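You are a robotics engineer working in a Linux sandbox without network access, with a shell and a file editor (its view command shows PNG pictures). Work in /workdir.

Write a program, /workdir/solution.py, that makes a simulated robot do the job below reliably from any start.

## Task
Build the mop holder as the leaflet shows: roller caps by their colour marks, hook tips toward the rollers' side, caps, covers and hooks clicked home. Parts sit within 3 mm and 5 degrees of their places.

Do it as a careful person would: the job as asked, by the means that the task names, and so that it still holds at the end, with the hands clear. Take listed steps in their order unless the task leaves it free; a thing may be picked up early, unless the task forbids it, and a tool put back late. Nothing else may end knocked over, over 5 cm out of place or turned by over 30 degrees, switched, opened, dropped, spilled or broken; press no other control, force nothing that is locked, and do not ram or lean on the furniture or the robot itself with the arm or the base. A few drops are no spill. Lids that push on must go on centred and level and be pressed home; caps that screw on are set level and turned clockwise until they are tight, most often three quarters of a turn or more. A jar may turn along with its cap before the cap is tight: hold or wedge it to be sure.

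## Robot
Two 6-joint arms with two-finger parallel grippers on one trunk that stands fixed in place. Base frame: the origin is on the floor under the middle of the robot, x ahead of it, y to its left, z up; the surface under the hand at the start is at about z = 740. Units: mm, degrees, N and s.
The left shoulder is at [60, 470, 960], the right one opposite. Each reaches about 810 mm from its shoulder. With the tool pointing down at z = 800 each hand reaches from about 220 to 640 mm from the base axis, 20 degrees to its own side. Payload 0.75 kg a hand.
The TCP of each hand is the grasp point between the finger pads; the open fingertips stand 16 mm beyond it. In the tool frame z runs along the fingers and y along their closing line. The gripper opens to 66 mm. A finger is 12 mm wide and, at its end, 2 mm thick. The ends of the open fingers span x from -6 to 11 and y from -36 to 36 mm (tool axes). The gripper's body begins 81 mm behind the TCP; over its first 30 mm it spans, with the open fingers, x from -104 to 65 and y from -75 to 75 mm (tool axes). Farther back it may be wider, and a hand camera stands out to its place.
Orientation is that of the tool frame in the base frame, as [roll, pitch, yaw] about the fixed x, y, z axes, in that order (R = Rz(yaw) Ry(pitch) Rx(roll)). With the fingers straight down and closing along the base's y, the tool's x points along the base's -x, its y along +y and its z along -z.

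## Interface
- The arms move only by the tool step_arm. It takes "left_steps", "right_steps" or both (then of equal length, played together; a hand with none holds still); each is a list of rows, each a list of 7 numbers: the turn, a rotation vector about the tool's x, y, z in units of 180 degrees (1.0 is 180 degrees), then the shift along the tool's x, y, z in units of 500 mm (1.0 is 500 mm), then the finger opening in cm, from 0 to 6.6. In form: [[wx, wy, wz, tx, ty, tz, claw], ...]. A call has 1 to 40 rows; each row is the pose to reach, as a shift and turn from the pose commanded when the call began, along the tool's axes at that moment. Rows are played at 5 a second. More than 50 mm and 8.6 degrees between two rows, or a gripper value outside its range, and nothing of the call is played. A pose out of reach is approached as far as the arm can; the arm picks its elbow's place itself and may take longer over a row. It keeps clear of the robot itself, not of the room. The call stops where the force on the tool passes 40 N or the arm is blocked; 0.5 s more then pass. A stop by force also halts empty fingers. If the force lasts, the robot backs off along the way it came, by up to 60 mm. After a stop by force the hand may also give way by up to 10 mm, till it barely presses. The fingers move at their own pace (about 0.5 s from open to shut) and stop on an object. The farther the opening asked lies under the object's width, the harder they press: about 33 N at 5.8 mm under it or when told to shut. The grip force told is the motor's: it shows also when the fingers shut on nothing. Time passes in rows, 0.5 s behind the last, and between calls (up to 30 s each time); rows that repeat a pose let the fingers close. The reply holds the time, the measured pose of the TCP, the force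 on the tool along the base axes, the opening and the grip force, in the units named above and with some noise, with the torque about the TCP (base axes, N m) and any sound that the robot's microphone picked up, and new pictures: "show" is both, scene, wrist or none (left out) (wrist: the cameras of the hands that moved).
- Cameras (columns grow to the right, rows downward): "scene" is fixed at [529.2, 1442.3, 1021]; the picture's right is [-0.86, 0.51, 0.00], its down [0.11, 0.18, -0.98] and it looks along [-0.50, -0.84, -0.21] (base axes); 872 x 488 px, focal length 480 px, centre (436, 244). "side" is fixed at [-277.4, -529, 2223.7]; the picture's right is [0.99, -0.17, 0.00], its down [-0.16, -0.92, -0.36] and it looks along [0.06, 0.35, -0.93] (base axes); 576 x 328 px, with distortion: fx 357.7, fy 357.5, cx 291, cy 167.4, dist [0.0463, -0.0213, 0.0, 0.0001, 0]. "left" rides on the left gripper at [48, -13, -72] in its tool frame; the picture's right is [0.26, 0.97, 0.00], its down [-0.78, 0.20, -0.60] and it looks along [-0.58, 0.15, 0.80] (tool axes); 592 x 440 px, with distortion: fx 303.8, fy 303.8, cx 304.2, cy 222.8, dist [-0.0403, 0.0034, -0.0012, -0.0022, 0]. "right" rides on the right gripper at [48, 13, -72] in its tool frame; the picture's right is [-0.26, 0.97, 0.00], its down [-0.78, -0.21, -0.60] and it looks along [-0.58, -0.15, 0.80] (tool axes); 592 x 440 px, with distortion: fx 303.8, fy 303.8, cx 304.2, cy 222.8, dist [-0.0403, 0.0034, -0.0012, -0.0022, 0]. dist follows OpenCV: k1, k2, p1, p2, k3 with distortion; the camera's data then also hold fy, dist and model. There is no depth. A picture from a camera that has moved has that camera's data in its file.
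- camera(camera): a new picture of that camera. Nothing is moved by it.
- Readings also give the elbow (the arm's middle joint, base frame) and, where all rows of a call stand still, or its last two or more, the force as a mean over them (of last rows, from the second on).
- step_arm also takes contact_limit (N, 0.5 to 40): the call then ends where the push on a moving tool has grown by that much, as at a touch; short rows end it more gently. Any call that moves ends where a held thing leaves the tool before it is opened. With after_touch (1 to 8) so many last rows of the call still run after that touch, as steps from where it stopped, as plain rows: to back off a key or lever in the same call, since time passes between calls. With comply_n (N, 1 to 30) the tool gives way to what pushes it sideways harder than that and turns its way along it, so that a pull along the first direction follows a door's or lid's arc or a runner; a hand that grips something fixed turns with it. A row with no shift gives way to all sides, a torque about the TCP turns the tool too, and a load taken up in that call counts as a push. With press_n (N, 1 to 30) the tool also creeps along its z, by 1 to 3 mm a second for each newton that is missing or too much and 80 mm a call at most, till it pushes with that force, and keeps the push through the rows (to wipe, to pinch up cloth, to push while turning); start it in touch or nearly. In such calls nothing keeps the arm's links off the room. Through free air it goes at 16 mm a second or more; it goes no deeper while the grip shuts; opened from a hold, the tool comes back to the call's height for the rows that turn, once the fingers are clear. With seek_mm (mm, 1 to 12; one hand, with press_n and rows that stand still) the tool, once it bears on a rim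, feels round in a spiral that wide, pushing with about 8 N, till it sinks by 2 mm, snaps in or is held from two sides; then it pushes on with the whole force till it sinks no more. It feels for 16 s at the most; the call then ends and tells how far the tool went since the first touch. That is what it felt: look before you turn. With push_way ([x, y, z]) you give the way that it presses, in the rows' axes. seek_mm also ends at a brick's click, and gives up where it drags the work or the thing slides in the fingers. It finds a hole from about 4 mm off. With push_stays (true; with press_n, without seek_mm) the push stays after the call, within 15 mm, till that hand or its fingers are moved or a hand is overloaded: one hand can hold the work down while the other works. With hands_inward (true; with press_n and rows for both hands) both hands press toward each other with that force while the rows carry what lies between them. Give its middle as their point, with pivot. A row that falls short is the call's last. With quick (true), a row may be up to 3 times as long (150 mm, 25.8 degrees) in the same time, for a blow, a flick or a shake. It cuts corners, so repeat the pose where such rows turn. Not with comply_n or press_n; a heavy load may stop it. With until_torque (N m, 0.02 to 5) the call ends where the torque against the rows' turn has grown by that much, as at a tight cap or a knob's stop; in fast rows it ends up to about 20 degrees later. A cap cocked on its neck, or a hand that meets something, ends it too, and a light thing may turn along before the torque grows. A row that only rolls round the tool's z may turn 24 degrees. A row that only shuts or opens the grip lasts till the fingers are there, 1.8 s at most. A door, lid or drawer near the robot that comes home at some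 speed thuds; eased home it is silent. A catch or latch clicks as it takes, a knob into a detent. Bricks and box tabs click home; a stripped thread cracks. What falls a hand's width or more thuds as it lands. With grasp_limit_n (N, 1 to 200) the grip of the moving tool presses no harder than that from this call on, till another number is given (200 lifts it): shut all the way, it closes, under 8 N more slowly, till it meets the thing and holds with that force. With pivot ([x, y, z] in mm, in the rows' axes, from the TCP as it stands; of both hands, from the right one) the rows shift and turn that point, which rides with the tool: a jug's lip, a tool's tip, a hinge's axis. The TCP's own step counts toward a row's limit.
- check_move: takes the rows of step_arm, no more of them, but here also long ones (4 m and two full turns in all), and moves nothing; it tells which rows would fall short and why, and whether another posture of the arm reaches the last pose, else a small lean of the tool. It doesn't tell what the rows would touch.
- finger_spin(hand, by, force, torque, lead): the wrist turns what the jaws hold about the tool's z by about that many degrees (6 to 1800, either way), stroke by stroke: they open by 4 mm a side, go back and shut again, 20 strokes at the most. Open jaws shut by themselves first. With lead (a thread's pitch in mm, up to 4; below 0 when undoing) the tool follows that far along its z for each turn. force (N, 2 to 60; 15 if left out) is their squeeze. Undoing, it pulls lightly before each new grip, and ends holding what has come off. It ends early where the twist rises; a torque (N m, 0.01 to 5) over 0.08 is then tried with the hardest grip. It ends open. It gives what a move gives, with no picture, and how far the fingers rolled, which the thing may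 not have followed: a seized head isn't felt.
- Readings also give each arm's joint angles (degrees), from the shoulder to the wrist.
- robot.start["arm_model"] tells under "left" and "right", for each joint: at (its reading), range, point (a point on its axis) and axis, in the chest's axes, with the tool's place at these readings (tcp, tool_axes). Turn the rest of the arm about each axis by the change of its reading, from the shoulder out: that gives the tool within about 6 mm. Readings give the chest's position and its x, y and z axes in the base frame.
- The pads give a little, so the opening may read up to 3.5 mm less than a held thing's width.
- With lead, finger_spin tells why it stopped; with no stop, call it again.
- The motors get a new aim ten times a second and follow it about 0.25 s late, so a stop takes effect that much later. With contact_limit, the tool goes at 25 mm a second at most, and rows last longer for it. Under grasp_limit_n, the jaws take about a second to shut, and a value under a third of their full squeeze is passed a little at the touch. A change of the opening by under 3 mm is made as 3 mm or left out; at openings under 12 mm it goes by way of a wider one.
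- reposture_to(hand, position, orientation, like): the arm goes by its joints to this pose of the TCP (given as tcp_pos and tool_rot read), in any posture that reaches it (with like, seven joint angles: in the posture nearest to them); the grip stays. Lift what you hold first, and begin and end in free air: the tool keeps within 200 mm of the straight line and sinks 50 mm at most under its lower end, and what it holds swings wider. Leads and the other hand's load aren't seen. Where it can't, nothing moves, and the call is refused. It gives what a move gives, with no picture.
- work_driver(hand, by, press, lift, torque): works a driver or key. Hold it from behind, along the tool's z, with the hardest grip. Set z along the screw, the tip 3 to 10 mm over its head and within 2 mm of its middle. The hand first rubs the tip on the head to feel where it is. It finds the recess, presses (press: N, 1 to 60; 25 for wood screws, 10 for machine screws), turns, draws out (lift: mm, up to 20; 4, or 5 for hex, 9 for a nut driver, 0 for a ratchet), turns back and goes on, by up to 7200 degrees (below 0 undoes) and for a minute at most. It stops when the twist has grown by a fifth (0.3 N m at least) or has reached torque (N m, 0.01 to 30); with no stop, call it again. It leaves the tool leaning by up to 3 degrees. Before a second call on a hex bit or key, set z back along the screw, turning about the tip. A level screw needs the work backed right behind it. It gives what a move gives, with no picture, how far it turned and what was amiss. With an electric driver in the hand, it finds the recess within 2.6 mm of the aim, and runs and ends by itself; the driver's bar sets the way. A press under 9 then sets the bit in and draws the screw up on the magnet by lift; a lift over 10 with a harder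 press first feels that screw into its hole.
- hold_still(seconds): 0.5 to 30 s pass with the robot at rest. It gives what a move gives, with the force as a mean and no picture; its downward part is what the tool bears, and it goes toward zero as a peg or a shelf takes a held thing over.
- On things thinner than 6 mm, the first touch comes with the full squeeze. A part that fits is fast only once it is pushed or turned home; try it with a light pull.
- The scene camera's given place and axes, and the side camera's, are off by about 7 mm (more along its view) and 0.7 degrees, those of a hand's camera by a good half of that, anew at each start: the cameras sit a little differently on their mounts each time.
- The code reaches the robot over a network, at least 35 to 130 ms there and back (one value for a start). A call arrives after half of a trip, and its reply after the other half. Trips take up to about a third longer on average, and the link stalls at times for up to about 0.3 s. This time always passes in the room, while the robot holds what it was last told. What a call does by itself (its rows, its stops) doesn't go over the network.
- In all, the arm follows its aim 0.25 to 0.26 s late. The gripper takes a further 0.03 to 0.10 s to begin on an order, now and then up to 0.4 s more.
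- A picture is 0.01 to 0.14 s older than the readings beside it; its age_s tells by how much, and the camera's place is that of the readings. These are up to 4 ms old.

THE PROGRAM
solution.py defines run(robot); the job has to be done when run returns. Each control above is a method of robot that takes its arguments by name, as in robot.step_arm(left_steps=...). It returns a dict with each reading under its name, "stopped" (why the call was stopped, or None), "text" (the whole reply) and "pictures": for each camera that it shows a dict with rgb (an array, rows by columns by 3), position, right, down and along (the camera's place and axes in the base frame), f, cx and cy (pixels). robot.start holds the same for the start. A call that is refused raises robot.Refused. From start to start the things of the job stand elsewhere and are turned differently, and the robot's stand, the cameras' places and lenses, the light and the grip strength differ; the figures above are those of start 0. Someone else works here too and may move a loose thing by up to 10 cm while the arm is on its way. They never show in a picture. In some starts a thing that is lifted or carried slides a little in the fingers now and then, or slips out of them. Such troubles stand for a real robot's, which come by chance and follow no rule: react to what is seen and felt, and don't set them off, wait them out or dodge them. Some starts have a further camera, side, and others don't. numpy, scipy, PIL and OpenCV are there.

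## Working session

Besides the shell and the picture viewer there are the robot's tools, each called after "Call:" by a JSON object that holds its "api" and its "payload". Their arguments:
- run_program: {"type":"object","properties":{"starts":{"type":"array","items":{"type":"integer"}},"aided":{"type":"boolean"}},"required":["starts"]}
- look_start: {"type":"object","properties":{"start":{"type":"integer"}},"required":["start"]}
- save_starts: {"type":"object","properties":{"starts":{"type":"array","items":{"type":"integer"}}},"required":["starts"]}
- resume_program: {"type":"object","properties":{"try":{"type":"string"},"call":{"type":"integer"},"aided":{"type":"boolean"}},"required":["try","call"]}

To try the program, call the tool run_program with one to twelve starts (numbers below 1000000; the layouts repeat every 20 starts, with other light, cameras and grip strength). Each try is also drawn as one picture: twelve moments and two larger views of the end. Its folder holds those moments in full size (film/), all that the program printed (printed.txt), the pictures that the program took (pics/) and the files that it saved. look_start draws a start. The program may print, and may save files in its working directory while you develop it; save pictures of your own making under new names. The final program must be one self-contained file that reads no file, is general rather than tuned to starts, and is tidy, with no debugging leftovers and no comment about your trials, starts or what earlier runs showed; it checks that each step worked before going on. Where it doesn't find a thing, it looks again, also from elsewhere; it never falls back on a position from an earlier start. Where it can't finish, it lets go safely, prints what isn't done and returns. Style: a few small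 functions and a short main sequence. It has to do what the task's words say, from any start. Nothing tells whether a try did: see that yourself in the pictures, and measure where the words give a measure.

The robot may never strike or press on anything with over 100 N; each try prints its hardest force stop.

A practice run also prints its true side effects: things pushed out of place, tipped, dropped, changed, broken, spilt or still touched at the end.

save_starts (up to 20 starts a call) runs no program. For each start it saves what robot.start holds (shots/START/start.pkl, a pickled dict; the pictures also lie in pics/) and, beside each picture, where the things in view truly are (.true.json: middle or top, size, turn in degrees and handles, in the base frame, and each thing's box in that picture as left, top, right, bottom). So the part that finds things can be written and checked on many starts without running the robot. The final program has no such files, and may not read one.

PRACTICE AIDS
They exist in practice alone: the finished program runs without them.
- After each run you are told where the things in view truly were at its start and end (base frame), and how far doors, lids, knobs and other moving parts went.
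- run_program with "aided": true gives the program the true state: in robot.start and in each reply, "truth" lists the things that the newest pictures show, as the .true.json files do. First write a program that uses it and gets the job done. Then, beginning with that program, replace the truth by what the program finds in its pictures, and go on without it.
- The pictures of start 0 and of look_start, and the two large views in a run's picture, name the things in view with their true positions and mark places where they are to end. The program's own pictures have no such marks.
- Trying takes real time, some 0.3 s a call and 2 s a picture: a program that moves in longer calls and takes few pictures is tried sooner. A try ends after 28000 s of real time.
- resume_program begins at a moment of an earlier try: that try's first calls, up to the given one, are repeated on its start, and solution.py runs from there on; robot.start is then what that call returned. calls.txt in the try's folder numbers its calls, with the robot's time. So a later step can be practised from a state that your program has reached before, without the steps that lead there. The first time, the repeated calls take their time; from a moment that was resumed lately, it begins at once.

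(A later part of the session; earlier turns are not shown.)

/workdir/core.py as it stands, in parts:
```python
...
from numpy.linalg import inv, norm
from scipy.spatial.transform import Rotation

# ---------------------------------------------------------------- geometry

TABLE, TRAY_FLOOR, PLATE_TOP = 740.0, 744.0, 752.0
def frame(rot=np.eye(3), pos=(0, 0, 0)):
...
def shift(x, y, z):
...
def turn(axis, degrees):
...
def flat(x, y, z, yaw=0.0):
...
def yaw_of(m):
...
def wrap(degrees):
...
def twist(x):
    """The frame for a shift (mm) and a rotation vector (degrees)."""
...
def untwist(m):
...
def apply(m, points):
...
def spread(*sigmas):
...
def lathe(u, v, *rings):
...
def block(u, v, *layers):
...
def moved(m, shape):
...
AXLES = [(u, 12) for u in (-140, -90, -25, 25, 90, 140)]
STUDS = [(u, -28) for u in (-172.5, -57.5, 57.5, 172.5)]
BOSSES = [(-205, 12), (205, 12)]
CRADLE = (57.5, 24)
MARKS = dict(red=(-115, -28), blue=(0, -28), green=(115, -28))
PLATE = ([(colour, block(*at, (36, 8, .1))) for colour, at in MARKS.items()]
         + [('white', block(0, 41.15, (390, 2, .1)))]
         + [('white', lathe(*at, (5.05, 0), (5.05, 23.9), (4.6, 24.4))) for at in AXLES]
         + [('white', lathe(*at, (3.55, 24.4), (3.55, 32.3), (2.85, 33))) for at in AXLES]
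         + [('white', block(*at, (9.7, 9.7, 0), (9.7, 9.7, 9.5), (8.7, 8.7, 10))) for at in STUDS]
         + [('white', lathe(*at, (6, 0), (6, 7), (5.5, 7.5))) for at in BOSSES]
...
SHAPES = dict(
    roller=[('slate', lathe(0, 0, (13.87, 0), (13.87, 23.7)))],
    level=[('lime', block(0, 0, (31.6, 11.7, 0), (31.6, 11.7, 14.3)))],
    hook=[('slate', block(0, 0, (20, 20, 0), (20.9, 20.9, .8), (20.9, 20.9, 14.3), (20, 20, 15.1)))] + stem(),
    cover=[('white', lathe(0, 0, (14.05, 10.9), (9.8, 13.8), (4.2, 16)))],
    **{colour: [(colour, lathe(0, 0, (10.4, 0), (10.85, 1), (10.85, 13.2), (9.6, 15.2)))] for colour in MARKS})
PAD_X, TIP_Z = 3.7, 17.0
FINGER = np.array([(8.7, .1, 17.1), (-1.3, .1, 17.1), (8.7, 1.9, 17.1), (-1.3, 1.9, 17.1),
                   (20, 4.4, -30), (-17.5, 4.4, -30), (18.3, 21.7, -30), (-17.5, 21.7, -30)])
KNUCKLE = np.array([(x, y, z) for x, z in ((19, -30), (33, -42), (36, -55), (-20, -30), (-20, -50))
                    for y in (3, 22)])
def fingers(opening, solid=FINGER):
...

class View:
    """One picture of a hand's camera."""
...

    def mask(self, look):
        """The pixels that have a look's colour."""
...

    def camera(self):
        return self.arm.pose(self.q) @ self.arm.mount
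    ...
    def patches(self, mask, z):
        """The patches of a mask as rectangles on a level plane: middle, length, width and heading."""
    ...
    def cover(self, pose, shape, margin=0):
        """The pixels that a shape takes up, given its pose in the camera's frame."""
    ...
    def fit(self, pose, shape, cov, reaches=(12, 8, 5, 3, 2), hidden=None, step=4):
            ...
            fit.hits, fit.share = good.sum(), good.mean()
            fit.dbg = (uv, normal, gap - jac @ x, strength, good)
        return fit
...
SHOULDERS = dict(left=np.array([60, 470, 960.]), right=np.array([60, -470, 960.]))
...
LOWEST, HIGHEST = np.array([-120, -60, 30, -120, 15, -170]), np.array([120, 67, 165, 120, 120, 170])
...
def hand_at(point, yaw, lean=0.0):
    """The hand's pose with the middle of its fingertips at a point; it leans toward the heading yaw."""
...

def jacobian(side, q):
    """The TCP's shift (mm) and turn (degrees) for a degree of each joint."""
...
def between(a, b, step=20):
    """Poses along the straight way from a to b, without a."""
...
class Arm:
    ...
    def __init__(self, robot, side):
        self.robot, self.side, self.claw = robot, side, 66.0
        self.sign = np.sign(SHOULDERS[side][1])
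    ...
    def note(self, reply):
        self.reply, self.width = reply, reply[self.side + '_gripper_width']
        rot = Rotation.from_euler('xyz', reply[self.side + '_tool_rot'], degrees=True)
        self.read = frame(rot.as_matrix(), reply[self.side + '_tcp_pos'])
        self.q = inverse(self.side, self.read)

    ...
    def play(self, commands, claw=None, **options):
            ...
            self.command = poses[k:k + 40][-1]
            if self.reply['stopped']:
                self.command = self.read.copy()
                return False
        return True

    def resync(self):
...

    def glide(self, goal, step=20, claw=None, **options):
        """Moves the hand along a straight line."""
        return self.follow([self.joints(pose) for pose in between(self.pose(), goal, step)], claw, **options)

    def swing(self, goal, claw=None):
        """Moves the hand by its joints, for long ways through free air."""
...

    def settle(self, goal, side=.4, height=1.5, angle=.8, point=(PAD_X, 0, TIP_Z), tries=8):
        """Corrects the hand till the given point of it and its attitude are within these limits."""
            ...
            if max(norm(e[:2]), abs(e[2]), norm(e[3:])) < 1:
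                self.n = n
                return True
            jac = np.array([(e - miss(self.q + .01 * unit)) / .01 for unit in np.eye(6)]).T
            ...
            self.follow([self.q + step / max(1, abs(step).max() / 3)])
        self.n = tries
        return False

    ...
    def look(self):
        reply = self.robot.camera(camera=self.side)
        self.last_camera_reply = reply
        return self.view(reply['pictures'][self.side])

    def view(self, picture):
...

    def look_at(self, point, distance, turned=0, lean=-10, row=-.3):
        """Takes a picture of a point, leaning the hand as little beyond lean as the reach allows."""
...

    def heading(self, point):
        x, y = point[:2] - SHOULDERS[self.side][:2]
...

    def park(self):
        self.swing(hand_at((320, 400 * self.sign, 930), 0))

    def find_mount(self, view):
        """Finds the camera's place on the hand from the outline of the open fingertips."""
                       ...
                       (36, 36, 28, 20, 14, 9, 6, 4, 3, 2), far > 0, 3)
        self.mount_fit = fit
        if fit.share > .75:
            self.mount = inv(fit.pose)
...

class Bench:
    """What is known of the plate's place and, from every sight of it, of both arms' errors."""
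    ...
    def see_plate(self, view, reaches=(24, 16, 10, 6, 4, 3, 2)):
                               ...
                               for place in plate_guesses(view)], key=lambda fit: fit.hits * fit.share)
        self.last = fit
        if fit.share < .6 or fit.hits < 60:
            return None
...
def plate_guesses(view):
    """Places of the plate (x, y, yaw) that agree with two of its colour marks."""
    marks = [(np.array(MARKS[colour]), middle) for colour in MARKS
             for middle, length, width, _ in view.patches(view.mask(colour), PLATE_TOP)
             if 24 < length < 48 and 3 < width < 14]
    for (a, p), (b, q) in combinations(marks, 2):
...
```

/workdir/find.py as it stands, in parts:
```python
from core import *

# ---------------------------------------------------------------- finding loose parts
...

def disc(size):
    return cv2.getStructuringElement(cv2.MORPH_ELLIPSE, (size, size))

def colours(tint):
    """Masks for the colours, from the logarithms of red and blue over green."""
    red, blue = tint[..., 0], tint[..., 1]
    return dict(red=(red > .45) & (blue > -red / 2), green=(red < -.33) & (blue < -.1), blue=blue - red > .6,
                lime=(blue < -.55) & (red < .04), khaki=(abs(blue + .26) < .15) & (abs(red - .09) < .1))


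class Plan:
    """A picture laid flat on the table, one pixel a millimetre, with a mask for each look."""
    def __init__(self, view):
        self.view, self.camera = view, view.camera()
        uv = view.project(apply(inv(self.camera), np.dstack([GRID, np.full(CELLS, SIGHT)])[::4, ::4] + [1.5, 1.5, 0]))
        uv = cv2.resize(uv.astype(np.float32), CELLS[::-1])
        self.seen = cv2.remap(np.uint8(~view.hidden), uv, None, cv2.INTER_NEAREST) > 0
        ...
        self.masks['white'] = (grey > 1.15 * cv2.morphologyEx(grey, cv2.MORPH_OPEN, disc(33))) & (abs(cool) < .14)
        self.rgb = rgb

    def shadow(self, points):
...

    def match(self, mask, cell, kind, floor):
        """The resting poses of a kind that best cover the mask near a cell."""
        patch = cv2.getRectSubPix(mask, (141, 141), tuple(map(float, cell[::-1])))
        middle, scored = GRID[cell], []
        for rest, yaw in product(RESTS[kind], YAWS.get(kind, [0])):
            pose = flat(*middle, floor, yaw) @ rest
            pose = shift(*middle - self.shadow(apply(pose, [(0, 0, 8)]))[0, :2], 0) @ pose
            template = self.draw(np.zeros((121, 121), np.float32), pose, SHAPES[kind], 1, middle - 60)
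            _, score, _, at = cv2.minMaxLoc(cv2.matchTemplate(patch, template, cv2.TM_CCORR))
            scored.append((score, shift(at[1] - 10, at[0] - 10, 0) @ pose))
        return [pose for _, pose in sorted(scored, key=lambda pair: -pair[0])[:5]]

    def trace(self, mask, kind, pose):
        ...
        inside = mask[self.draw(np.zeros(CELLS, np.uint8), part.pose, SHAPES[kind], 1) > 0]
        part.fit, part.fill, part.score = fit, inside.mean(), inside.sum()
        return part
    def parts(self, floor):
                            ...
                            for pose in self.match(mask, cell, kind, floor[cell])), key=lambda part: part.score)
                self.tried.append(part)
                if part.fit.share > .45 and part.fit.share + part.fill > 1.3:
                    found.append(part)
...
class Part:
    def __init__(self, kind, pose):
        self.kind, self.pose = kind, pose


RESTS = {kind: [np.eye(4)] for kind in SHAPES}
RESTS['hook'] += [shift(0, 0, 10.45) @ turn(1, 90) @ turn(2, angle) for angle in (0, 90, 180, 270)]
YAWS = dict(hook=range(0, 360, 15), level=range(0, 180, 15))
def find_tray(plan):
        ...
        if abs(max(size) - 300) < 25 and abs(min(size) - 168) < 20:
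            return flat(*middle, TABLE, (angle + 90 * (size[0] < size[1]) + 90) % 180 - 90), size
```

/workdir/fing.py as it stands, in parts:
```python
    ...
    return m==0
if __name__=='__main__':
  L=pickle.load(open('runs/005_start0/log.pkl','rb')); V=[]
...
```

View /workdir/v/a.png

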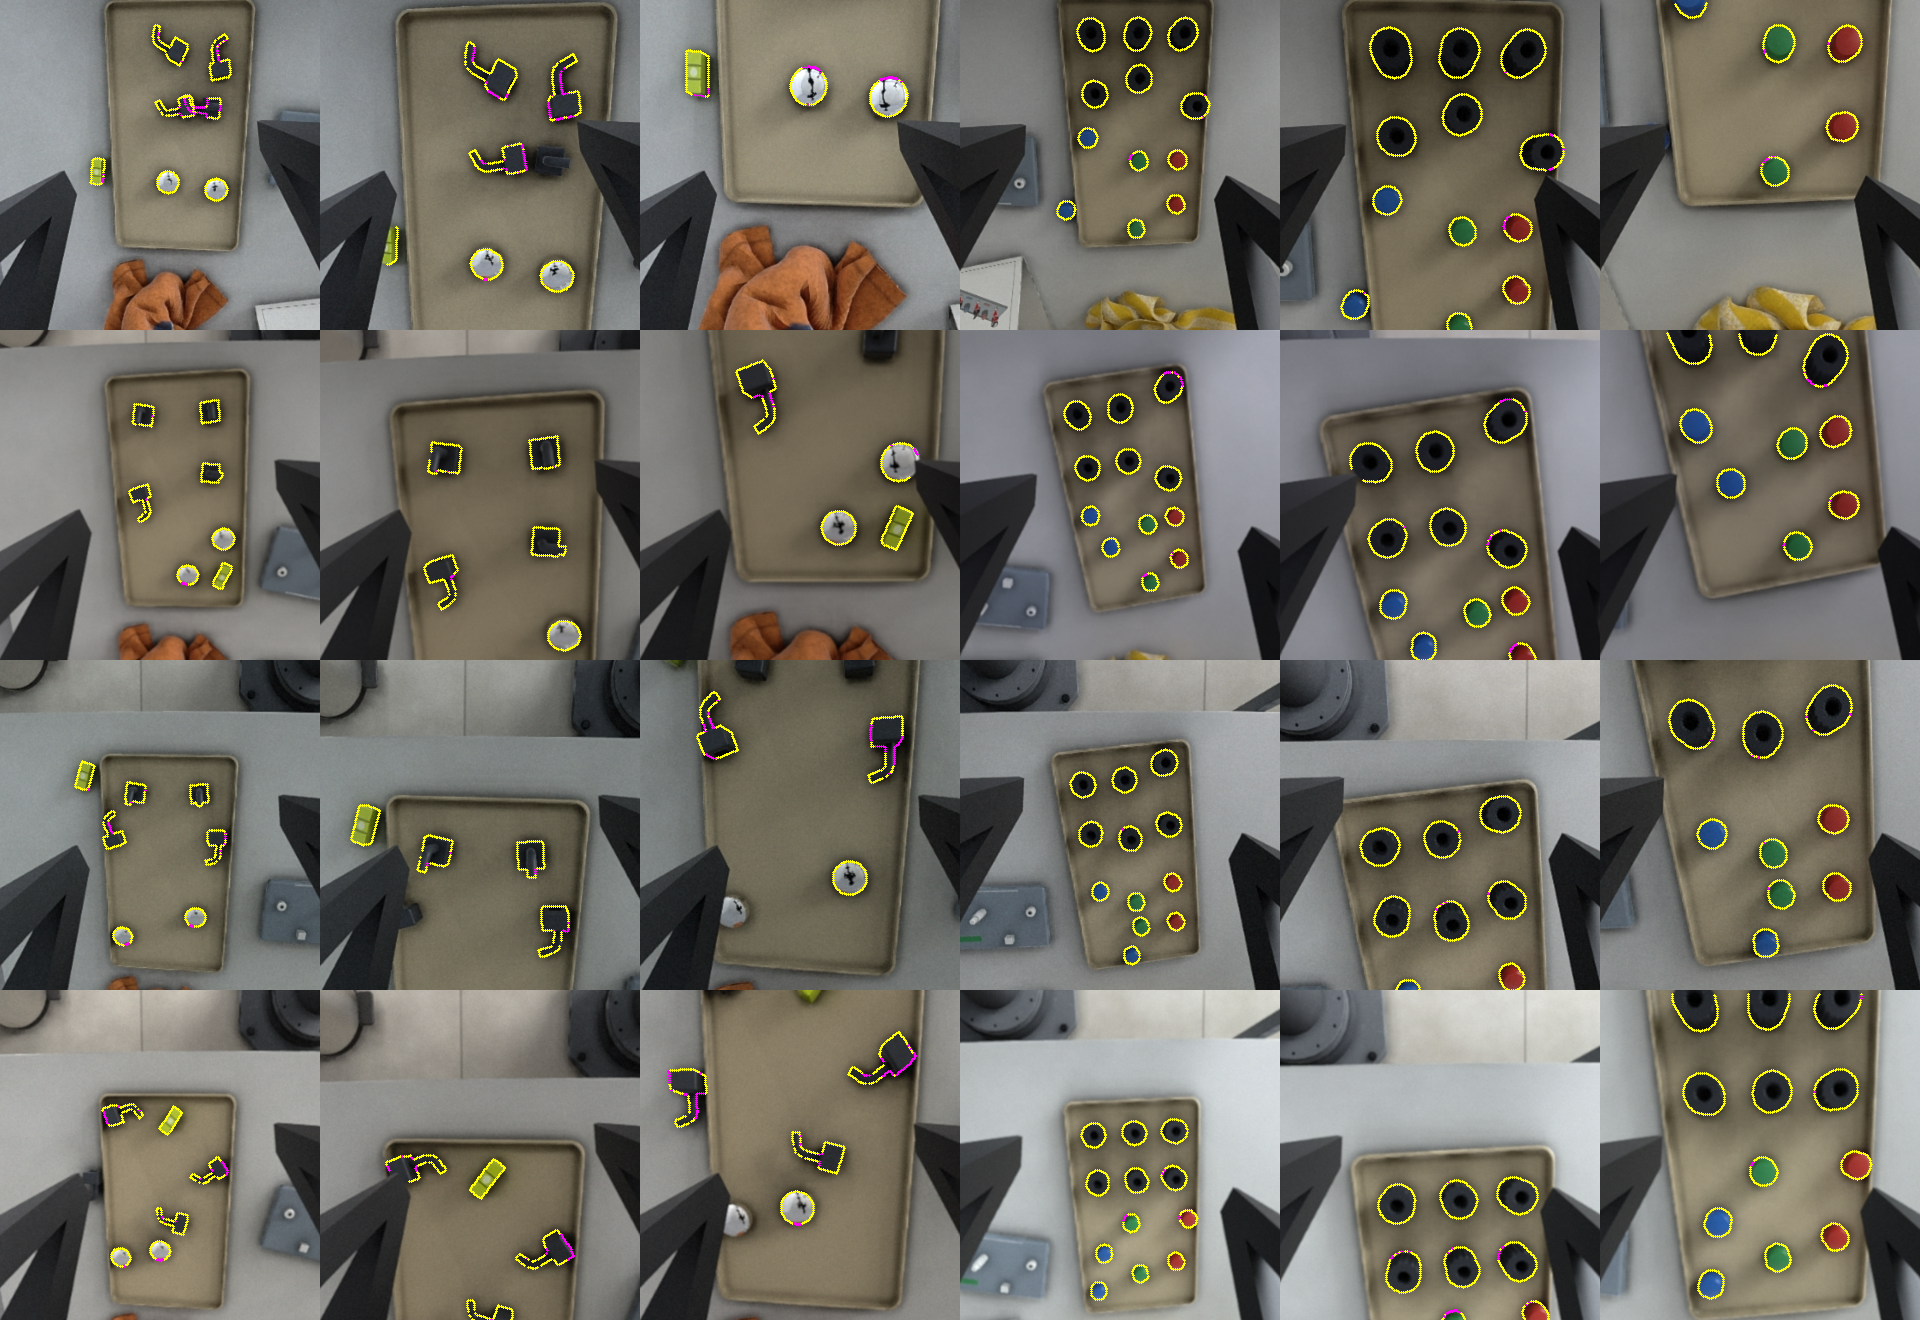

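```bash
cd /workdir
python3 - <<'E'
s=open('core.py').read()
# View: drop mask(); colours() lives here
i=s.index("    def mask(self, look):"); j=s.index("    def camera(self):")
s=s[:i]+s[j:]
s=s.replace('''class View:''','''def colours(tint):
    """Masks for the colours, from the logarithms of red and of blue over green."""
    red, blue = tint[..., 0], tint[..., 1]
    return dict(red=(red > .45) & (blue > -red / 2), green=(red < -.3) & (blue < -.1), blue=blue - red > .55,
                lime=(blue < -.55) & (red < .04), khaki=(abs(blue + .26) < .15) & (abs(red - .09) < .1))


class View:''')
s=s.replace('''    marks = [(np.array(MARKS[colour]), middle) for colour in MARKS
             for middle, length, width, _ in view.patches(view.mask(colour), PLATE_TOP)
''','''    masks = colours(view.tint - view.arm.cast)
    marks = [(np.array(MARKS[colour]), middle) for colour in MARKS
             for middle, length, width, _ in view.patches(masks[colour] & ~view.hidden, PLATE_TOP)
''')
i=s.index("    def swing("); j=s.index("    def settle(")
s=s[:i]+'''    def arc(self, a, b):
        """Poses from a to b for long ways: the fingertips go straight, and the hand turns as the joints do."""
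        qa, qb = self.joints(a), self.joints(b)
        n = int(max(norm(tip(b) - tip(a)) / 35, norm((qb - qa)[3:] - [0, 0, (qb - qa)[0]]) / 6.5, 1)) + 1
        poses = [self.pose(qa + (qb - qa) * k / n) for k in range(n + 1)]
        return [shift(*tip(a) + (tip(b) - tip(a)) * k / n - tip(pose)) @ pose for k, pose in enumerate(poses)]

    def go(self, poses, claw=None):
        return self.follow([self.joints(pose) for pose in poses], claw)

'''+s[j:]
s=s.replace('''    def glide(self, goal, step=20, claw=None, **options):
        """Moves the hand along a straight line."""
        return self.follow([self.joints(pose) for pose in between(self.pose(), goal, step)], claw, **options)
''','''    def glide(self, goal, step=20, claw=None):
        """Moves the hand along a straight line."""
        return self.go(between(self.pose(), goal, step), claw)
''')
s=s.replace('''def jacobian(''','''def tip(hand):
    return apply(hand, (PAD_X, 0, TIP_Z))


def above(pose, mm):
    return shift(0, 0, mm) @ pose


def jacobian(''')
i=s.index("    def look_at("); j=s.index("    def heading(")
s=s[:i]+'''    def sight(self, point, distance, yaw, lean):
        """A pose from which the camera sees a point, leaning as little beyond lean as the reach allows."""
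        for lean in range(lean, 60, 5):
            hand = hand_at((0, 0, 0), yaw, lean)
            hand = shift(*(point - apply(hand @ self.mount, (0, -.22 * distance, distance)))) @ hand
            if self.room(hand) > 4:
                return hand

'''+s[j:]
i=s.index("    def park("); j=s.index("    def find_mount(")
s=s[:i]+s[j:]
s=s.replace('''            if self.reply['stopped']:
                self.command = self.read.copy()
                return False
''','''            if self.reply['stopped']:
                say('STOPPED', self.side, self.reply['stopped'], tip(self.pose()))  #D
                self.resync()
                return False
''')
s=s.replace('''        self.reply, self.width = reply, reply[self.side + '_gripper_width']
''','''        self.reply, self.width = reply, reply[self.side + '_gripper_width']
        self.clicks += 'snap' in str(reply.get('heard'))
        if reply.get('heard'): say('   heard', reply['heard'])  #D
''')
s=s.replace("self.robot, self.side, self.claw = robot, side, 66.0","self.robot, self.side, self.claw, self.clicks = robot, side, 66.0, 0")
s=s.replace('''        reply = self.robot.camera(camera=self.side)
        self.last_camera_reply = reply
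        return self.view(reply['pictures'][self.side])
''','''        return self.view(self.robot.camera(camera=self.side)['pictures'][self.side])
''')
s=s.replace("        self.mount_fit = fit\n","        say(self.side, 'mount', '%.2f' % fit.share, inv(fit.pose)[:3, 3])  #D\n")
s=s.replace("fit.dbg = (uv, normal, gap - jac @ x, strength, good)","fit.dbg = (uv, normal, gap - jac @ x, strength, good)  #D")
s=s.replace("                self.n = n\n","                self.n = n  #D\n").replace("        self.n = tries\n","        self.n = tries  #D\n")
s=s.replace("        self.last = fit\n","        self.last = fit; note(view, fit)  #D\n")
s=s.replace("from scipy.spatial.transform import Rotation\n","from scipy.spatial.transform import Rotation\nimport sys; sys.path.insert(0, '/workdir'); from dbg import *  #D\n")
s=s.replace("class Bench:","class Tracker:")
open('core.py','w').write(s)

s=open('find.py').read()
i=s.index("def colours("); j=s.index("class Plan:")
s=s[:i]+s[j:]
s=s.replace("        self.rgb = rgb\n","")
s=s.replace('''        middle, scored = GRID[cell], []
        for rest, yaw in product(RESTS[kind], YAWS.get(kind, [0])):
            pose = flat(*middle, floor, yaw) @ rest
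            pose = shift(*middle - self.shadow(apply(pose, [(0, 0, 8)]))[0, :2], 0) @ pose
            template = self.draw(np.zeros((121, 121), np.float32), pose, SHAPES[kind], 1, middle - 60)
            _, score, _, at = cv2.minMaxLoc(cv2.matchTemplate(patch, template, cv2.TM_CCORR))
            scored.append((score, shift(at[1] - 10, at[0] - 10, 0) @ pose))
        return [pose for _, pose in sorted(scored, key=lambda pair: -pair[0])[:5]]
''','''        middle = GRID[cell]
        for rest in RESTS[kind]:
            scored = []
            for yaw in YAWS.get(kind, [0]):
                pose = flat(*middle, floor, yaw) @ rest
                pose = shift(*middle - self.shadow(apply(pose, [(0, 0, 8)]))[0, :2], 0) @ pose
                template = self.draw(np.zeros((121, 121), np.float32), pose, SHAPES[kind], 1, middle - 60)
                _, score, _, at = cv2.minMaxLoc(cv2.matchTemplate(patch, template, cv2.TM_CCORR))
                scored.append((score, shift(at[1] - 10, at[0] - 10, 0) @ pose))
            yield from (pose for _, pose in sorted(scored, key=lambda pair: -pair[0])[:5 if upright(rest) else 2])
''')
s=s.replace("part.fit, part.fill, part.score = fit, inside.mean(), inside.sum()","part.fit, part.fill, part.score = fit, inside.mean(), inside.sum() * (.5 + fit.share)")
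s=s.replace("                self.tried.append(part)\n","                self.tried.append(part)  #D\n")
s=s.replace("        self.view, self.camera = view, view.camera()\n","        self.view, self.camera = view, view.camera()\n        self.tried = []  #D\n")
s=s.replace("def disc(size):","def upright(pose):\n    return pose[2, 2] > .9\n\n\ndef disc(size):")
s=s.replace("% 180 - 90), size","% 180 - 90)")
s=s.replace("from core import *\n","from core import *  #X\n")
open('find.py','w').write(s)
E
cat > dbg.py <<'E'
import pickle, time, numpy as np, cv2
from vis import *
np.set_printoptions(precision=1,suppress=True,linewidth=190)
class D: robot=None; shots=[]; ims={}; lines=[]; views=[]
class Rec:
    """wraps the robot and counts calls"""
    def __init__(s,robot): s.r=robot; s.start=robot.start; s.Refused=robot.Refused; s.n=0; s.log=[]; s.pics=0; D.robot=s
    def __getattr__(s,n):
        def f(**kw):
            r=getattr(s.r,n)(**kw); s.n+=1; s.pics+=n=='camera'; s.last=r
            if 'truth' in r and r['truth']: s.truth=r['truth']
            s.log.append((n,kw,{k:v for k,v in r.items() if k not in('pictures','truth')})); return r
        return f
def say(*a):
    a=['%.1f'%x if isinstance(x,(float,np.floating)) else x for x in a]
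    line='%4d '%(D.robot.n if D.robot else 0)+' '.join(map(str,a))
    if D.robot:
        with open('log.txt','a') as f: f.write(line+'\n')
def drawfit(v,fit,s=2,box=None,o=None):
    if o is None: o=cv2.resize(v.rgb,None,fx=s,fy=s,interpolation=cv2.INTER_CUBIC)
    if hasattr(fit,'dbg'):
        for p,g in zip(fit.dbg[0],fit.dbg[4]): cv2.circle(o,tuple(np.round((p+.5)*s-.5).astype(int)),0 if s==1 else 1,(255,255,0) if g else (255,0,255),-1)
    if box: o=o[box[1]*s:box[3]*s,box[0]*s:box[2]*s]
    return o
def pack(v):
    return dict(rgb=v.rgb,f=v.f,cx=v.centre[0],cy=v.centre[1],dist=v.dist,q=v.q,side=v.arm.side,opening=v.opening,mount=v.arm.mount.copy(),cam=v.camera(),cast=v.arm.cast,errors=v.arm.errors.copy())
def note(v,*fits,**extra):
    """remember a view with the fits drawn on it"""
    if not D.robot: return
    if not hasattr(v,'key'):
        v.key=D.robot.n; p=pack(v); p['rgb']=cv2.imencode('.png',v.rgb)[1]; p['fits']=[]; v.pk=p; D.shots.append((v.key,p))
    v.pk['fits']+=[(f.dbg[0].astype(np.float32),f.dbg[4]) for f in fits if hasattr(f,'dbg')]; v.pk.update(extra); v.pk['cam']=v.camera()
def dump():
    pickle.dump((D.robot.log,D.shots,None),open('log.pkl','wb'))
E
cat > off.py <<'E'
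"""offline helpers: rebuild views from packs; python3 off.py RUN key key ... -> v/a.png"""
import pickle, glob, sys
from core import *
from dbg import *
class FakeArm:
    def __init__(s,p): s.p=p; s.mount=p['mount']; s.cast=p.get('cast',np.array([0,-.02])); s.side=p['side']; s.sign=1 if s.side=='left' else -1
    def pose(s,q=None,errors=None): return s.p['cam']@inv(s.mount)
def mk(p):
    if p['rgb'].ndim<3: p['rgb']=cv2.imdecode(p['rgb'],1)
    v=View(p); v.arm=FakeArm(p); v.q=p['q']; v.opening=p['opening']; v.pk=p
    v.hidden=v.cover(inv(p['mount']),fingers(p['opening'])+fingers(p['opening'],KNUCKLE),4); return v
def load(run): return pickle.load(open(glob.glob(f'/workdir/runs/{run}/log.pkl')[0],'rb'))
def get(run,*tags): return [mk(s) for t,s in load(run)[1] if not tags or t in tags]
def shown(p,s=1,box=None):
    if p['rgb'].ndim<3: p['rgb']=cv2.imdecode(p['rgb'],1)
    o=cv2.resize((255*(p['rgb']/255.)**.8).astype(np.uint8),None,fx=s,fy=s,interpolation=cv2.INTER_CUBIC)
    for uv,good in p.get('fits',[]):
        for u,g in zip(uv,good): cv2.circle(o,tuple(np.round((u+.5)*s-.5).astype(int)),0 if s<2 else 1,(255,255,0) if g else (255,0,255),-1)
    return o if box is None else o[int(box[1]*s):int(box[3]*s),int(box[0]*s):int(box[2]*s)].copy()
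if __name__=='__main__':
    ims=[]; S=None; s=1; box=None
    for a in sys.argv[1:]:
        if 'start' in a: S=load(a)[1]
        elif a=='z': s=2; box=(150,40,450,300)
        else:
            lo,hi=(a.split('-')+[a])[:2]
            for k,p in S:
                if int(lo)<=k<=int(hi): o=shown(p,s,box); cv2.putText(o,str(k),(4,16),0,.6,(0,255,255),2); ims.append(o)
    o=tile(ims,3 if len(ims)<10 else 4 if len(ims)<17 else 6); k=min(1,1800/o.shape[1])
    save('/workdir/v/a.png',cv2.resize(o,None,fx=k,fy=k,interpolation=cv2.INTER_AREA))
E
cat > build.py <<'E'
import sys,re
final=len(sys.argv)>1
out=[]
for f in ('core.py','find.py','job.py'):
    L=[l for l in open(f).read().split('\n') if not l.endswith('#X') and not (final and l.endswith('#D'))]
    out.append('\n'.join(L).strip('\n'))
open('solution.py','w').write('\n\n\n'.join(out)+'\n')
compile(open('solution.py').read(),'solution.py','exec')
E
cat > job.py <<'E'
from find import *  #X

# ---------------------------------------------------------------- the bench

LEVELS = np.array([741, 745, 749, 753, 757, 762, 769, 777, 786, 793, 800])
HULLS = dict(SHAPES, cover=[('white', lathe(0, 0, (14, 0), (14, 11), (9.8, 13.8), (4.2, 16)))])
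SLAB = block(0, 0, (450, 90, 0))


class Stuck(Exception):
    """The job can't go on."""


def hand_points(opening):
    """Points on the underside of the fingers and of the gripper's body, in the tool's frame."""
    t = np.array([0, .1, .2, .35, .5, .7, 1])[:, None, None]
    finger = (FINGER[:4] * (1 - t) + FINGER[4:] * t).reshape(-1, 3)
    finger = np.vstack([finger, (finger[::2] + finger[1::2]) / 2]) + [0, opening / 2, 0]
    body = [(x, y, -77) for x in np.linspace(-104, 65, 12) for y in np.linspace(-75, 75, 11)]
    return np.vstack([finger, finger * [1, -1, 1], body])


def part_points(kind):
    return np.vstack([points for _, points in HULLS[kind]])


class Terrain:
    """For several heights, how far each cell of the table is from anything that reaches higher."""

    def __init__(self, heights):
        self.heights = heights
        self.gaps = np.array([cv2.distanceTransform(np.uint8(heights < z), cv2.DIST_L2, 3) for z in LEVELS])

    def crowding(self, points, margin=4):
        """By how much, in all, points come nearer than margin to things."""
        i, j = np.clip(np.round(points[:, :2] - CORNER).astype(int), 0, np.array(CELLS) - 1).T
        level = np.searchsorted(LEVELS, points[:, 2]) - 1
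        return np.maximum(margin - self.gaps[level, i, j] * (level >= 0), 0).sum()


class Bench(Tracker):
    """The trays, the loose parts and the parts already mounted."""

    def __init__(self, robot):
        super().__init__(robot)
        self.trays, self.loose = {}, []

    def floor(self, spare=(35, 110), plate=True):
        """A map of the height at which parts rest, and zero away from the trays and the table between them."""
        heights = np.zeros(CELLS, np.float32)
        outline = block(0, 0, (300 + 2 * spare[0], 168 + 2 * spare[1], 0))
        if self.trays:
            paint(heights, np.vstack([apply(tray, outline) for tray in self.trays.values()]), TABLE)
        for tray in self.trays.values():
            paint(heights, apply(tray, block(0, 0, (298, 166, 0))), TRAY_FLOOR)
        return paint(heights, apply(self.plate(), SLAB), PLATE_TOP) if plate else heights

    def terrain(self, without=None):
        heights = np.full(CELLS, TABLE, np.float32)
        for tray in self.trays.values():
            paint(heights, apply(tray, block(0, 0, (300, 168, 0))), PLATE_TOP)
            paint(heights, apply(tray, block(0, 0, (290, 158, 0))), TRAY_FLOOR)
        solids = moved(self.plate(), [(None, SLAB)] + PLATE + self.placed)
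        solids += [solid for part in self.loose if part is not without for solid in moved(part.pose, HULLS[part.kind])]
        for _, points in sorted(solids, key=lambda solid: solid[1][:, 2].max()):
            paint(heights, points, points[:, 2].max())
        return Terrain(heights)

    def travel(self, arm, goal, claw=None, load=None, without=None):
        """Takes the hand, and the points of its load, over all that is in the way to a pose."""
        for other in self.arms:
            if other is not arm and tip(other.pose())[1] * other.sign < 300:
                self.park(other)
        self.lead(arm, goal, claw, load, without)

    def lead(self, arm, goal, claw=None, load=None, without=None):
        terrain, start = self.terrain(without), arm.pose()
        points = np.vstack([hand_points(arm.claw if claw is None else claw)] + ([] if load is None else [load]))
        for top in max(tip(start)[2], tip(goal)[2]) + np.arange(0, 120, 6):
            way = arm.arc(above(start, top - tip(start)[2]), above(goal, top - tip(goal)[2]))
            if not any(terrain.crowding(apply(above(pose, -8), points), 12) for pose in way):
                break
        if top > tip(start)[2] + 3 and tip(start)[2] < 830:
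            arm.glide(way[0], 14)
        arm.go(way[1:] + way[-1:] + between(way[-1], goal, 10), claw)

    def park(self, arm):
        self.lead(arm, hand_at((330, 400 * arm.sign, 900), 0))

    def look_at(self, arm, point, distance, yaw, lean):
        goal = arm.sight(point, distance, yaw, lean)
        if goal is not None:
            self.travel(arm, goal, 66)
        return arm.look()

    def notice(self, view):
        """Replaces what was known of the loose parts within a view by what it shows."""
        view.hidden |= view.cover(inv(view.camera()) @ self.plate(), [s for s in PLATE if s[0] != 'white'] + self.placed, 2)
        plan = Plan(view)
        found = plan.parts(self.floor())
        note(view, *[part.fit for part in found], floor=(dict(self.trays), self.plate(), list(self.placed)))  #D
        for part in self.loose:
            part.gone = plan.shows(part) > .97
            twins = [new for new in found if norm(new.middle() - part.middle()) < 15]
            if twins and not part.gone and plan.shows(twins[0]) < .8:
                found.remove(twins[0])
            else:
                part.gone |= bool(twins)
        self.loose = [part for part in self.loose if not part.gone] + found
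        say('   sees', ' '.join('%s%s(%d,%d)%d/%d' % (p.kind[:2], '' if upright(p.pose) else '_', *p.middle()[:2], 99 * p.fit.share, 99 * p.fill) for p in found))  #D


# ---------------------------------------------------------------- planning

WIDTHS = dict(roller=27.8, level=11.8, hook=21, cover=28, red=21.7, blue=21.7, green=21.7)
MIDDLES = dict(roller=12.5, level=9, hook=8, cover=7, red=8, blue=8, green=8)
SPARE = 11


def twins(kind, pose):
    """The poses that a part's symmetry makes equal to this one."""
    return [pose @ turn(2, angle) for angle in range(0, 360, dict(hook=360, level=180).get(kind, 15))]


def grips(kind, leans):
    """Poses of the hand on a part, in the part's frame."""
    return [hand_at((0, 0, MIDDLES[kind]), yaw, lean) @ shift(0, 0, 3.5)
            for yaw in range(0, 360, 90 if kind == 'hook' else 360) for lean in leans]


def effort(arm, terrain, hand, kind):
    """How awkward a pose of the opened hand is; infinite where it is out of reach."""
    if abs(hand[2, 1]) > .2 or not -.7 < hand[2, 0] * -1 < .72 or hand[2, 2] > 0:
        return np.inf
    q = arm.joints(hand)
    room = min((q - LOWEST).min(), (HIGHEST - q).min())
    if room < 3 or apply(hand, (0, 0, -200))[0] < 215:
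        return np.inf
    return (terrain.crowding(apply(hand, hand_points(WIDTHS[kind] + SPARE))) + max(75 - q[2], 0) ** 2 / 100
            + abs(q[5] - q[3]) / 30 + 6 * hand[2, 0] ** 2 + max(15 - room, 0) / 2)


class Move:
    """One carry: the arm, the part, its grip, the part's pose before and after, and the effort of it all."""

    def __init__(self, cost=np.inf, arm=None, part=None, grip=None, start=None, end=None, final=False):
        self.cost, self.arm, self.part, self.grip, self.start, self.end, self.final = cost, arm, part, grip, start, end, final


def cheapest(moves):
    return min([Move(), *moves], key=lambda move: move.cost)


def carries(bench, terrain, part, ends, leans=range(-10, 35, 5)):
    """The ways to carry a part to one of the given poses; ends maps a grip to poses and their further effort."""
    for arm, grip in product(bench.arms, grips(part.kind, leans)):
        cost, start = min(((effort(arm, terrain, pose @ grip, part.kind), pose) for pose in twins(part.kind, part.pose)),
                          key=lambda pair: pair[0])
        if cost < np.inf:
            for end, further in ends(grip):
                yield Move(cost + further + effort(arm, terrain, end @ grip, part.kind), arm, part, grip, start, end)


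def direct(bench, terrain, part, seat):
    ends = [(pose, 0) for pose in twins(part.kind, bench.plate() @ seat.pose)]
    move = cheapest(carries(bench, terrain, part, lambda grip: ends))
    move.final = True
    return move


def free_spot(bench, terrain, distance, radius):
    """The best place on the table or in a tray with nothing within radius; distance rates the cells."""
    floor = bench.floor((-4, -4))
    gap = np.where(floor == TABLE, terrain.gaps[0], terrain.gaps[1] * (floor == TRAY_FLOOR))
    cell = np.unravel_index(np.argmin(distance + 30 * np.maximum(radius - gap, 0) + 1e4 * (gap == 0)), CELLS)
    return *GRID[cell], floor[cell]


def tilted(kind, pose, grip, angle):
    """A resting pose tipped about the closing line of a grip, on its lowest edge."""
    axis = (pose @ grip)[:3, 1]
    tipped = frame(twist(np.r_[0, 0, 0, axis * angle])[:3, :3] @ pose[:3, :3], pose[:3, 3])
    return above(tipped, pose[2, 3] - apply(tipped, part_points(kind))[:, 2].min())


def plan_move(bench, part, seat):
    """The next carry that brings a part nearer to its seat: there, to the other hand, or onto its foot."""
    terrain, kind = bench.terrain(part), part.kind
    move = direct(bench, terrain, part, seat) if upright(part.pose) else Move()
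    if move.cost < 25:
        return move
    reach = [norm(GRID - shoulder[:2], axis=2) for shoulder in SHOULDERS.values()]
    spots = [free_spot(bench, terrain, np.maximum(*reach), 28)]
    if not upright(part.pose):
        spots.append(free_spot(bench, terrain, norm(GRID - (430, 330 * np.sign(part.pose[1, 3])), axis=2), 45))
    stops = [flat(*spot, yaw) for spot in spots for yaw in YAWS.get(kind, [0])[::2]]
    stops = [(twin, 20 + min(direct(bench, terrain, Part(kind, stop), seat).cost, 60))
             for stop in stops for twin in twins(kind, stop)]
    if upright(part.pose):
        stops = [(stop, further) for stop, further in stops if further < 80]
        return cheapest([move, *carries(bench, terrain, part, lambda grip: stops)])

    def tipped(grip):
        return [(tilted(kind, stop, grip, angle * np.sign(grip[2, 0])), further + abs(angle) / 3)
                for stop, further in stops for angle in (18, 26)]
    lying = frame(part.pose[:3, :3], (0, 0, 0))
    lying = above(lying, -apply(lying, part_points(kind))[:, 2].min())
    turned = [(flat(*spots[1], yaw) @ lying, 150 + abs(wrap(yaw + np.degrees(np.arctan2(*lying[1::-1, 2])))) / 10)
              for yaw in range(0, 360, 30)]
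    return cheapest([*carries(bench, terrain, part, tipped, (-56, -48, 60, 68)),
                     *carries(bench, terrain, part, lambda grip: turned, (-100, -90, -80, 80, 90, 100))])


# ---------------------------------------------------------------- handling

def pick(bench, move):
    """Grips the part where a last look shows it; returns its pose in the hand, or None."""
    arm, kind = move.arm, move.part.kind
    opening = WIDTHS[kind] + SPARE
    bench.travel(arm, above(move.start @ move.grip, 48), 66)
    bench.notice(arm.look())
    near = [(pose, part) for part in bench.loose if part.kind == kind and part is not move.part
            for pose in twins(kind, part.pose)
            if norm(part.middle() - move.part.middle()) < 8 and norm(untwist(inv(pose) @ move.start)[3:]) < 12]
    if not near:
        say('   not there')  #D
        bench.loose = [part for part in bench.loose if part is not move.part]
        return None
    pose, part = min(near, key=lambda pair: norm(untwist(inv(pair[0]) @ move.start)[3:]))
    goal = pose @ move.grip
    arm.glide(above(goal, 30), claw=opening)
    arm.settle(above(goal, 30), 1.5, 6, 2, tries=2)
    arm.glide(above(goal, 1), 6)
    arm.settle(goal, 1, 1.2, 2, tries=3)
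    miss = tip(arm.pose()) - tip(goal)
    width = arm.grip(0) if norm(miss) < 4 else 0
    say('   pick', miss, 'width', float(width), 'moved', part.middle() - move.part.middle())  #D
    bench.loose.remove(part)
    if abs(width + 1 - WIDTHS[kind]) > 2.5:
        let_go(arm, opening)
        bench.notice(arm.look())
        return None
    slip = untwist(inv(arm.pose()) @ goal)
    return twist(slip * [1, 0, 1, 0, 1, 0]) @ inv(move.grip)


def let_go(arm, opening):
    arm.grip(opening)
    arm.glide(above(arm.pose(), 48), 10)


def in_hand(arm, view, kind, held):
    """The held part's pose in the hand as the view shows it, or None."""
    if abs(arm.width + 1 - WIDTHS[kind]) > 2.5:
        return None
    axes = np.kron(np.eye(2), held[:3, :3])
    axes[:3, 3:] = np.radians(np.cross(held[:3, :3].T, held[:3, :3] @ (0, 0, MIDDLES[kind]))).T
    for doubt, reaches in ((1, (10, 6, 4, 3, 2)), (4, (30, 22, 16, 10, 6, 4, 3, 2))):
        cov = inv(axes) @ spread(1.5 * doubt, .4, doubt, .5, 2 * doubt, .5) @ inv(axes).T
        fit = view.fit(inv(arm.mount) @ held, SHAPES[kind], cov, reaches, step=3)
        say('   in hand', fit.hits, '%.2f' % fit.share, axes @ untwist(inv(held) @ arm.mount @ fit.pose)); note(view, fit, held=held, kind=kind)  #D
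        if fit.share > .6:
            view.hidden |= view.cover(fit.pose, HULLS[kind], 4)
            return arm.mount @ fit.pose


def set_down(bench, move, held):
    arm, kind = move.arm, move.part.kind
    bench.travel(arm, above(move.end @ inv(held), 14), load=apply(held, part_points(kind)))
    held = in_hand(arm, arm.look(), kind, held) if True else held
    if held is not None:
        goal = move.end @ inv(held)
        arm.glide(goal, 4)
        arm.settle(above(goal, -.5), 3, 1, 3, tries=2)
        say('   down', tip(arm.pose()) - tip(goal))  #D
    let_go(arm, WIDTHS[kind] + SPARE)
    arm.grip(66)
    bench.notice(arm.look())


def lower(arm, goal, point, depth):
    """Lowers the hand in short steps, steering a point of it, till it is down or held up; returns its height."""
    def height():
        return (apply(arm.pose(), point) - apply(goal, point))[2]
    stalls = 0
    while stalls < 2 and height() > .5:
        before = height()
        arm.glide(above(goal, max(before - (2 if before > depth - 4 else 6), -.5)), 3)
        stalls = stalls + 1 if before - height() < .6 else 0
        say('      lower', apply(arm.pose(), point) - apply(goal, point), arm.reply[arm.side + '_force'])  #D
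    return height()


def insert(bench, move, held, seat):
    arm, kind = move.arm, seat.kind
    local = inv(bench.plate()) @ move.end
    bench.travel(arm, above(move.end @ inv(held), seat.depth + 12), load=apply(held, part_points(kind)))
    view = arm.look()
    held = in_hand(arm, view, kind, held)
    plate = bench.see_plate(view, (8, 5, 3, 2, 2))
    say('   plate', bench.last.hits, '%.2f' % bench.last.share, bench.last.innov, None if plate is None else untwist(inv(bench.plate()) @ plate))  #D
    if held is None or plate is None:
        raise Stuck('lost')
    goal, point = shift(*apply(plate, local[:3, 3]) - apply(bench.plate(), local[:3, 3])) @ bench.plate() @ local @ inv(held), held[:3, 3]
    arm.glide(above(goal, seat.depth + 6), 3)
    ok = arm.settle(above(goal, seat.depth + 4), .5, 2.5, 1, point, 5)
    say('   settled', ok, arm.n, apply(arm.pose(), point) - apply(goal, point), 'q', arm.q)  #D
    height = lower(arm, goal, point, seat.depth)
    clicks = arm.clicks
    for force in (4, 9, 14, 19, 24)[:5 if seat.clicks else 1]:
        arm.push(above(goal, height), force)
        height = (apply(arm.pose(), point) - apply(goal, point))[2]
        say('      push', force, apply(arm.pose(), point) - apply(goal, point), arm.reply[arm.side + '_force'])  #D
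        if arm.clicks > clicks:
            break
    arm.push(arm.pose(), 0)
    let_go(arm, WIDTHS[kind] + SPARE - 3)
    bench.doubt_plate(1.5)
    arm.grip(66)
    view = arm.look()
    bench.placed += moved(seat.pose, SHAPES[kind])
    plate = bench.see_plate(view, (8, 5, 3, 2, 2))
    if plate is not None:
        fit = view.fit(inv(view.camera()) @ plate @ seat.pose, SHAPES[kind], spread(.3, .3, 4, .3, .3, 1), (16, 10, 6, 4, 3, 2), step=3)
        say('   RESULT', kind, 'clicked' if arm.clicks > clicks else '-', height, fit.hits, '%.2f' % fit.share, untwist(inv(plate @ seat.pose) @ view.camera() @ fit.pose)); note(view, fit)  #D
    return True


# ---------------------------------------------------------------- the job

class Seat:
    """A part's place on the plate, how far it slides on, and whether it clicks home."""

    def __init__(self, kind, at, z, depth, clicks):
        self.kind, self.pose, self.depth, self.clicks = kind, shift(*at, z), depth, clicks


SEATS = ([Seat('level', CRADLE, 0, 4, False)] + [Seat('roller', at, 0, 33, False) for at in AXLES]
         + [Seat(min(MARKS, key=lambda colour: abs(MARKS[colour][0] - at[0])), at, 24.2, 9, True) for at in AXLES]
         + [Seat('hook', at, 0, 10, True) for at in STUDS] + [Seat('cover', at, 0, 7.5, True) for at in BOSSES])


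def calibrate(bench, arm):
    """Finds the plate, and learns the arm's errors from sights of it."""
    for offset, distance, turned, lean in ((0, 330, 0, -10), (60, 230, 35, 0), (130, 170, -30, -10), (130, 150, 20, 10)):
        point = apply(bench.plate(), (offset * arm.sign * np.sign(bench.plate()[1, 0]), 0, 0))
        bench.see_plate(bench.look_at(arm, point, distance, arm.heading(point) + turned * arm.sign, lean))
        say(arm.side, 'plate', bench.last.hits, '%.2f' % bench.last.share, bench.state[-3:])  #D


def find_trays(bench):
    for arm in bench.arms:
        for x, y in product((450, 380, 520), (350, 280, 420)):
            point = np.array([x, bench.plate()[1, 3] + y * arm.sign, TABLE])
            tray = find_tray(Plan(bench.look_at(arm, point, 400, -15 * arm.sign, -25)))
            if tray is not None and tray[1, 3] * arm.sign > 0:
                bench.trays[arm.side] = tray
                say(arm.side, 'tray', tray[:2, 3], yaw_of(tray))  #D
                break
        else:
            raise Stuck('a tray was not found')


def survey(bench, arm):
    tray = bench.trays[arm.side]
    for x, y in ((-70, -60), (70, -60), (70, 60), (-70, 60)):
        bench.notice(bench.look_at(arm, apply(tray, (x, y, 0)), 260, yaw_of(tray) - 15 * arm.sign, -20))


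def haul(bench):
    """Draws the plate, by its outer axles, to where the hands reach all of it."""
    trays = list(bench.trays.values())
    middle = np.mean([apply(tray, (-66, 0, 0)) for tray in trays], 0)
    start = bench.state[-3:].copy()
    yaw = np.degrees(np.arctan2(*(trays[0] - trays[1])[1::-1, 3]))
    way = np.r_[middle[:2] - start[:2], (yaw - start[2] + 90) % 180 - 90]
    holds = []
    for arm in bench.arms:
        axle = apply(bench.plate(), (140 * arm.sign * np.sign(bench.plate()[1, 0]), 12, 9))
        hands = [hand_at(axle, arm.heading(axle), lean) for lean in range(10, 45, 4)]
        hold = inv(bench.plate()) @ next((hand for hand in hands if arm.room(hand) > 8), hands[-1])
        bench.lead(arm, above(bench.plate() @ hold, 55), 40)
        bench.see_plate(arm.look())
        arm.glide(bench.plate() @ hold, 8)
        arm.settle(bench.plate() @ hold, 1, 2, 2, tries=3)
        say(arm.side, 'holds', float(arm.grip(0)))  #D
        arm.grip(0)
        holds.append((arm, inv(bench.plate()) @ arm.pose()))
    steps = int(norm(way * [1, 1, 3]) / 22) + 1
    for k, (arm, hold) in product(range(1, steps + 1), holds):
        x, y, yaw = start + way * k / steps
        arm.glide(flat(x, y, PLATE_TOP, yaw) @ hold)
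    for arm, _ in holds:
        arm.grip(30)
    bench.state[-3:] = start + way
    bench.doubt_plate(8)
    for arm, _ in holds:
        let_go(arm, 30)
        bench.see_plate(arm.look())
        say(arm.side, 'plate', bench.last.hits, '%.2f' % bench.last.share, bench.state[-3:], 'wanted', start + way)  #D


def mount(bench, seat):
    for attempt in range(10):
        parts = [part for part in bench.loose if part.kind == seat.kind]
        t = time.time()  #D
        move = cheapest(plan_move(bench, part, seat) for part in parts)
        if move.arm is None:
            say('no move for', seat.kind, len(parts))  #D
            for arm in bench.arms:
                survey(bench, arm)
            continue
        say(seat.kind, seat.pose[:2, 3], move.arm.side, 'cost', move.cost, 'from', move.start[:3, 3], 'to', move.end[:3, 3], 'FINAL' if move.final else '', 'lean', *[np.degrees(np.arcsin(-(p @ move.grip)[2, 0])) for p in (move.start, move.end)], 'yaw', *[wrap(yaw_of(p @ move.grip) + 180) for p in (move.start, move.end)], 't', time.time() - t)  #D
        held = pick(bench, move)
        if held is None:
            continue
        if not move.final:
            set_down(bench, move, held)
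        elif insert(bench, move, held, seat):
            return
    raise Stuck('no %s could be mounted' % seat.kind)


def run(robot):
    robot = Rec(robot)  #D
    bench = Bench(robot)
    bench.state[-3:] = 480, 0, -90
    try:
        for arm in bench.arms:
            arm.find_mount(arm.view(robot.start['pictures'][arm.side]))
            arm.resync()
        for arm in bench.arms[::-1]:
            calibrate(bench, arm)
        find_trays(bench)
        for arm in bench.arms[::-1]:
            survey(bench, arm)
        haul(bench)
        for seat in SEATS:
            mount(bench, seat)
    except Stuck as reason:
        print('Not done:', reason)
    finally:  #D
        dump()  #D
    for arm in bench.arms:
        bench.park(arm)
E
python3 - <<'E'
s=open('/workdir/find.py').read()
s=s.replace('''        self.kind, self.pose = kind, pose
''','''        self.kind, self.pose = kind, pose

    def middle(self):
        return apply(self.pose, (0, 0, 8))
''')
s=s.replace('''    def match(''','''    def shows(self, part):
        """The share of a part that is in view."""
        return self.seen[self.draw(np.zeros(CELLS, np.uint8), part.pose, SHAPES[part.kind], 1) > 0].mean()

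    def match(''')
open('/workdir/find.py','w').write(s)
E
cat > /tmp/p.py <<'E'
import sys,time; sys.path.insert(0,'/workdir')
from job import *
import pickle
class R: start=pickle.load(open('/workdir/shots/0/start.pkl','rb'))
B=Bench(R); B.state[-3:]=430,0,-90; B.trays=dict(left=flat(500,350,740,0),right=flat(500,-350,740,0))
for kind,pose,seat in [('roller',flat(400,330,744),1),('roller',flat(400,330,744),6),('level',flat(560,-330,744,30),0),('hook',flat(400,-330,744,40),13),('hook',flat(400,-330,744,40),16)]+[('hook',flat(400,-330,744,y)@RESTS['hook'][1],13) for y in (0,60,120,180,240)]:
    p=Part(kind,pose); B.loose=[p]; t=time.time(); m=plan_move(B,p,SEATS[seat])
    print(kind,seat,m.arm.side,'%.1f'%m.cost,m.final,m.end[:3,3],m.end[:3,2],[round(np.degrees(np.arcsin(-(p@m.grip)[2,0]))) for p in (m.start,m.end)],[round(wrap(yaw_of(p@m.grip)+180)) for p in (m.start,m.end)],'%.1f s'%(time.time()-t))
h=hand_at((0,0,0),0,20); print(h)
E
python3 /tmp/p.py
```

```text
roller 1 left 0.4 True [442. 140. 752.] [0. 0. 1.] [0, 0] [-15, -45] 0.2 s
roller 6 left 22.2 False [354.   0. 740.] [0. 0. 1.] [5, 5] [-15, -60] 4.0 s
level 0 right 4.6 True [454.  -57.5 752. ] [0. 0. 1.] [15, 15] [30, 90] 0.1 s
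hook 13 right 27.3 False [354.   0. 740.] [0. 0. 1.] [5, 5] [40, 60] 0.5 s
hook 16 right 3.6 True [ 402.  -172.5  752. ] [0. 0. 1.] [-10, -10] [130, 0] 0.1 s
hook 13 right 151.2 False [ 430.  -330.   754.5] [1. 0. 0.] [-10, -10] [0, 0] 0.6 s
hook 13 right 151.5 False [ 430.  -330.   754.5] [ 1. -0.  0.] [-10, -10] [60, 0] 0.6 s
hook 13 right 152.8 False [ 430.  -330.   754.5] [ 1. -0.  0.] [-10, -10] [120, 0] 0.6 s
hook 13 right 156.6 False [ 430.  -330.   754.5] [ 1. -0.  0.] [-10, -10] [0, -180] 0.6 s
hook 13 right 155.4 False [ 430.  -330.   754.5] [ 1. -0.  0.] [0, 0] [-120, 0] 0.6 s
[[-0.9  0.   0.3 -2.3]
 [ 0.   1.   0.   0. ]
 [-0.3  0.  -0.9 17.2]
 [ 0.   0.   0.   1. ]]
```

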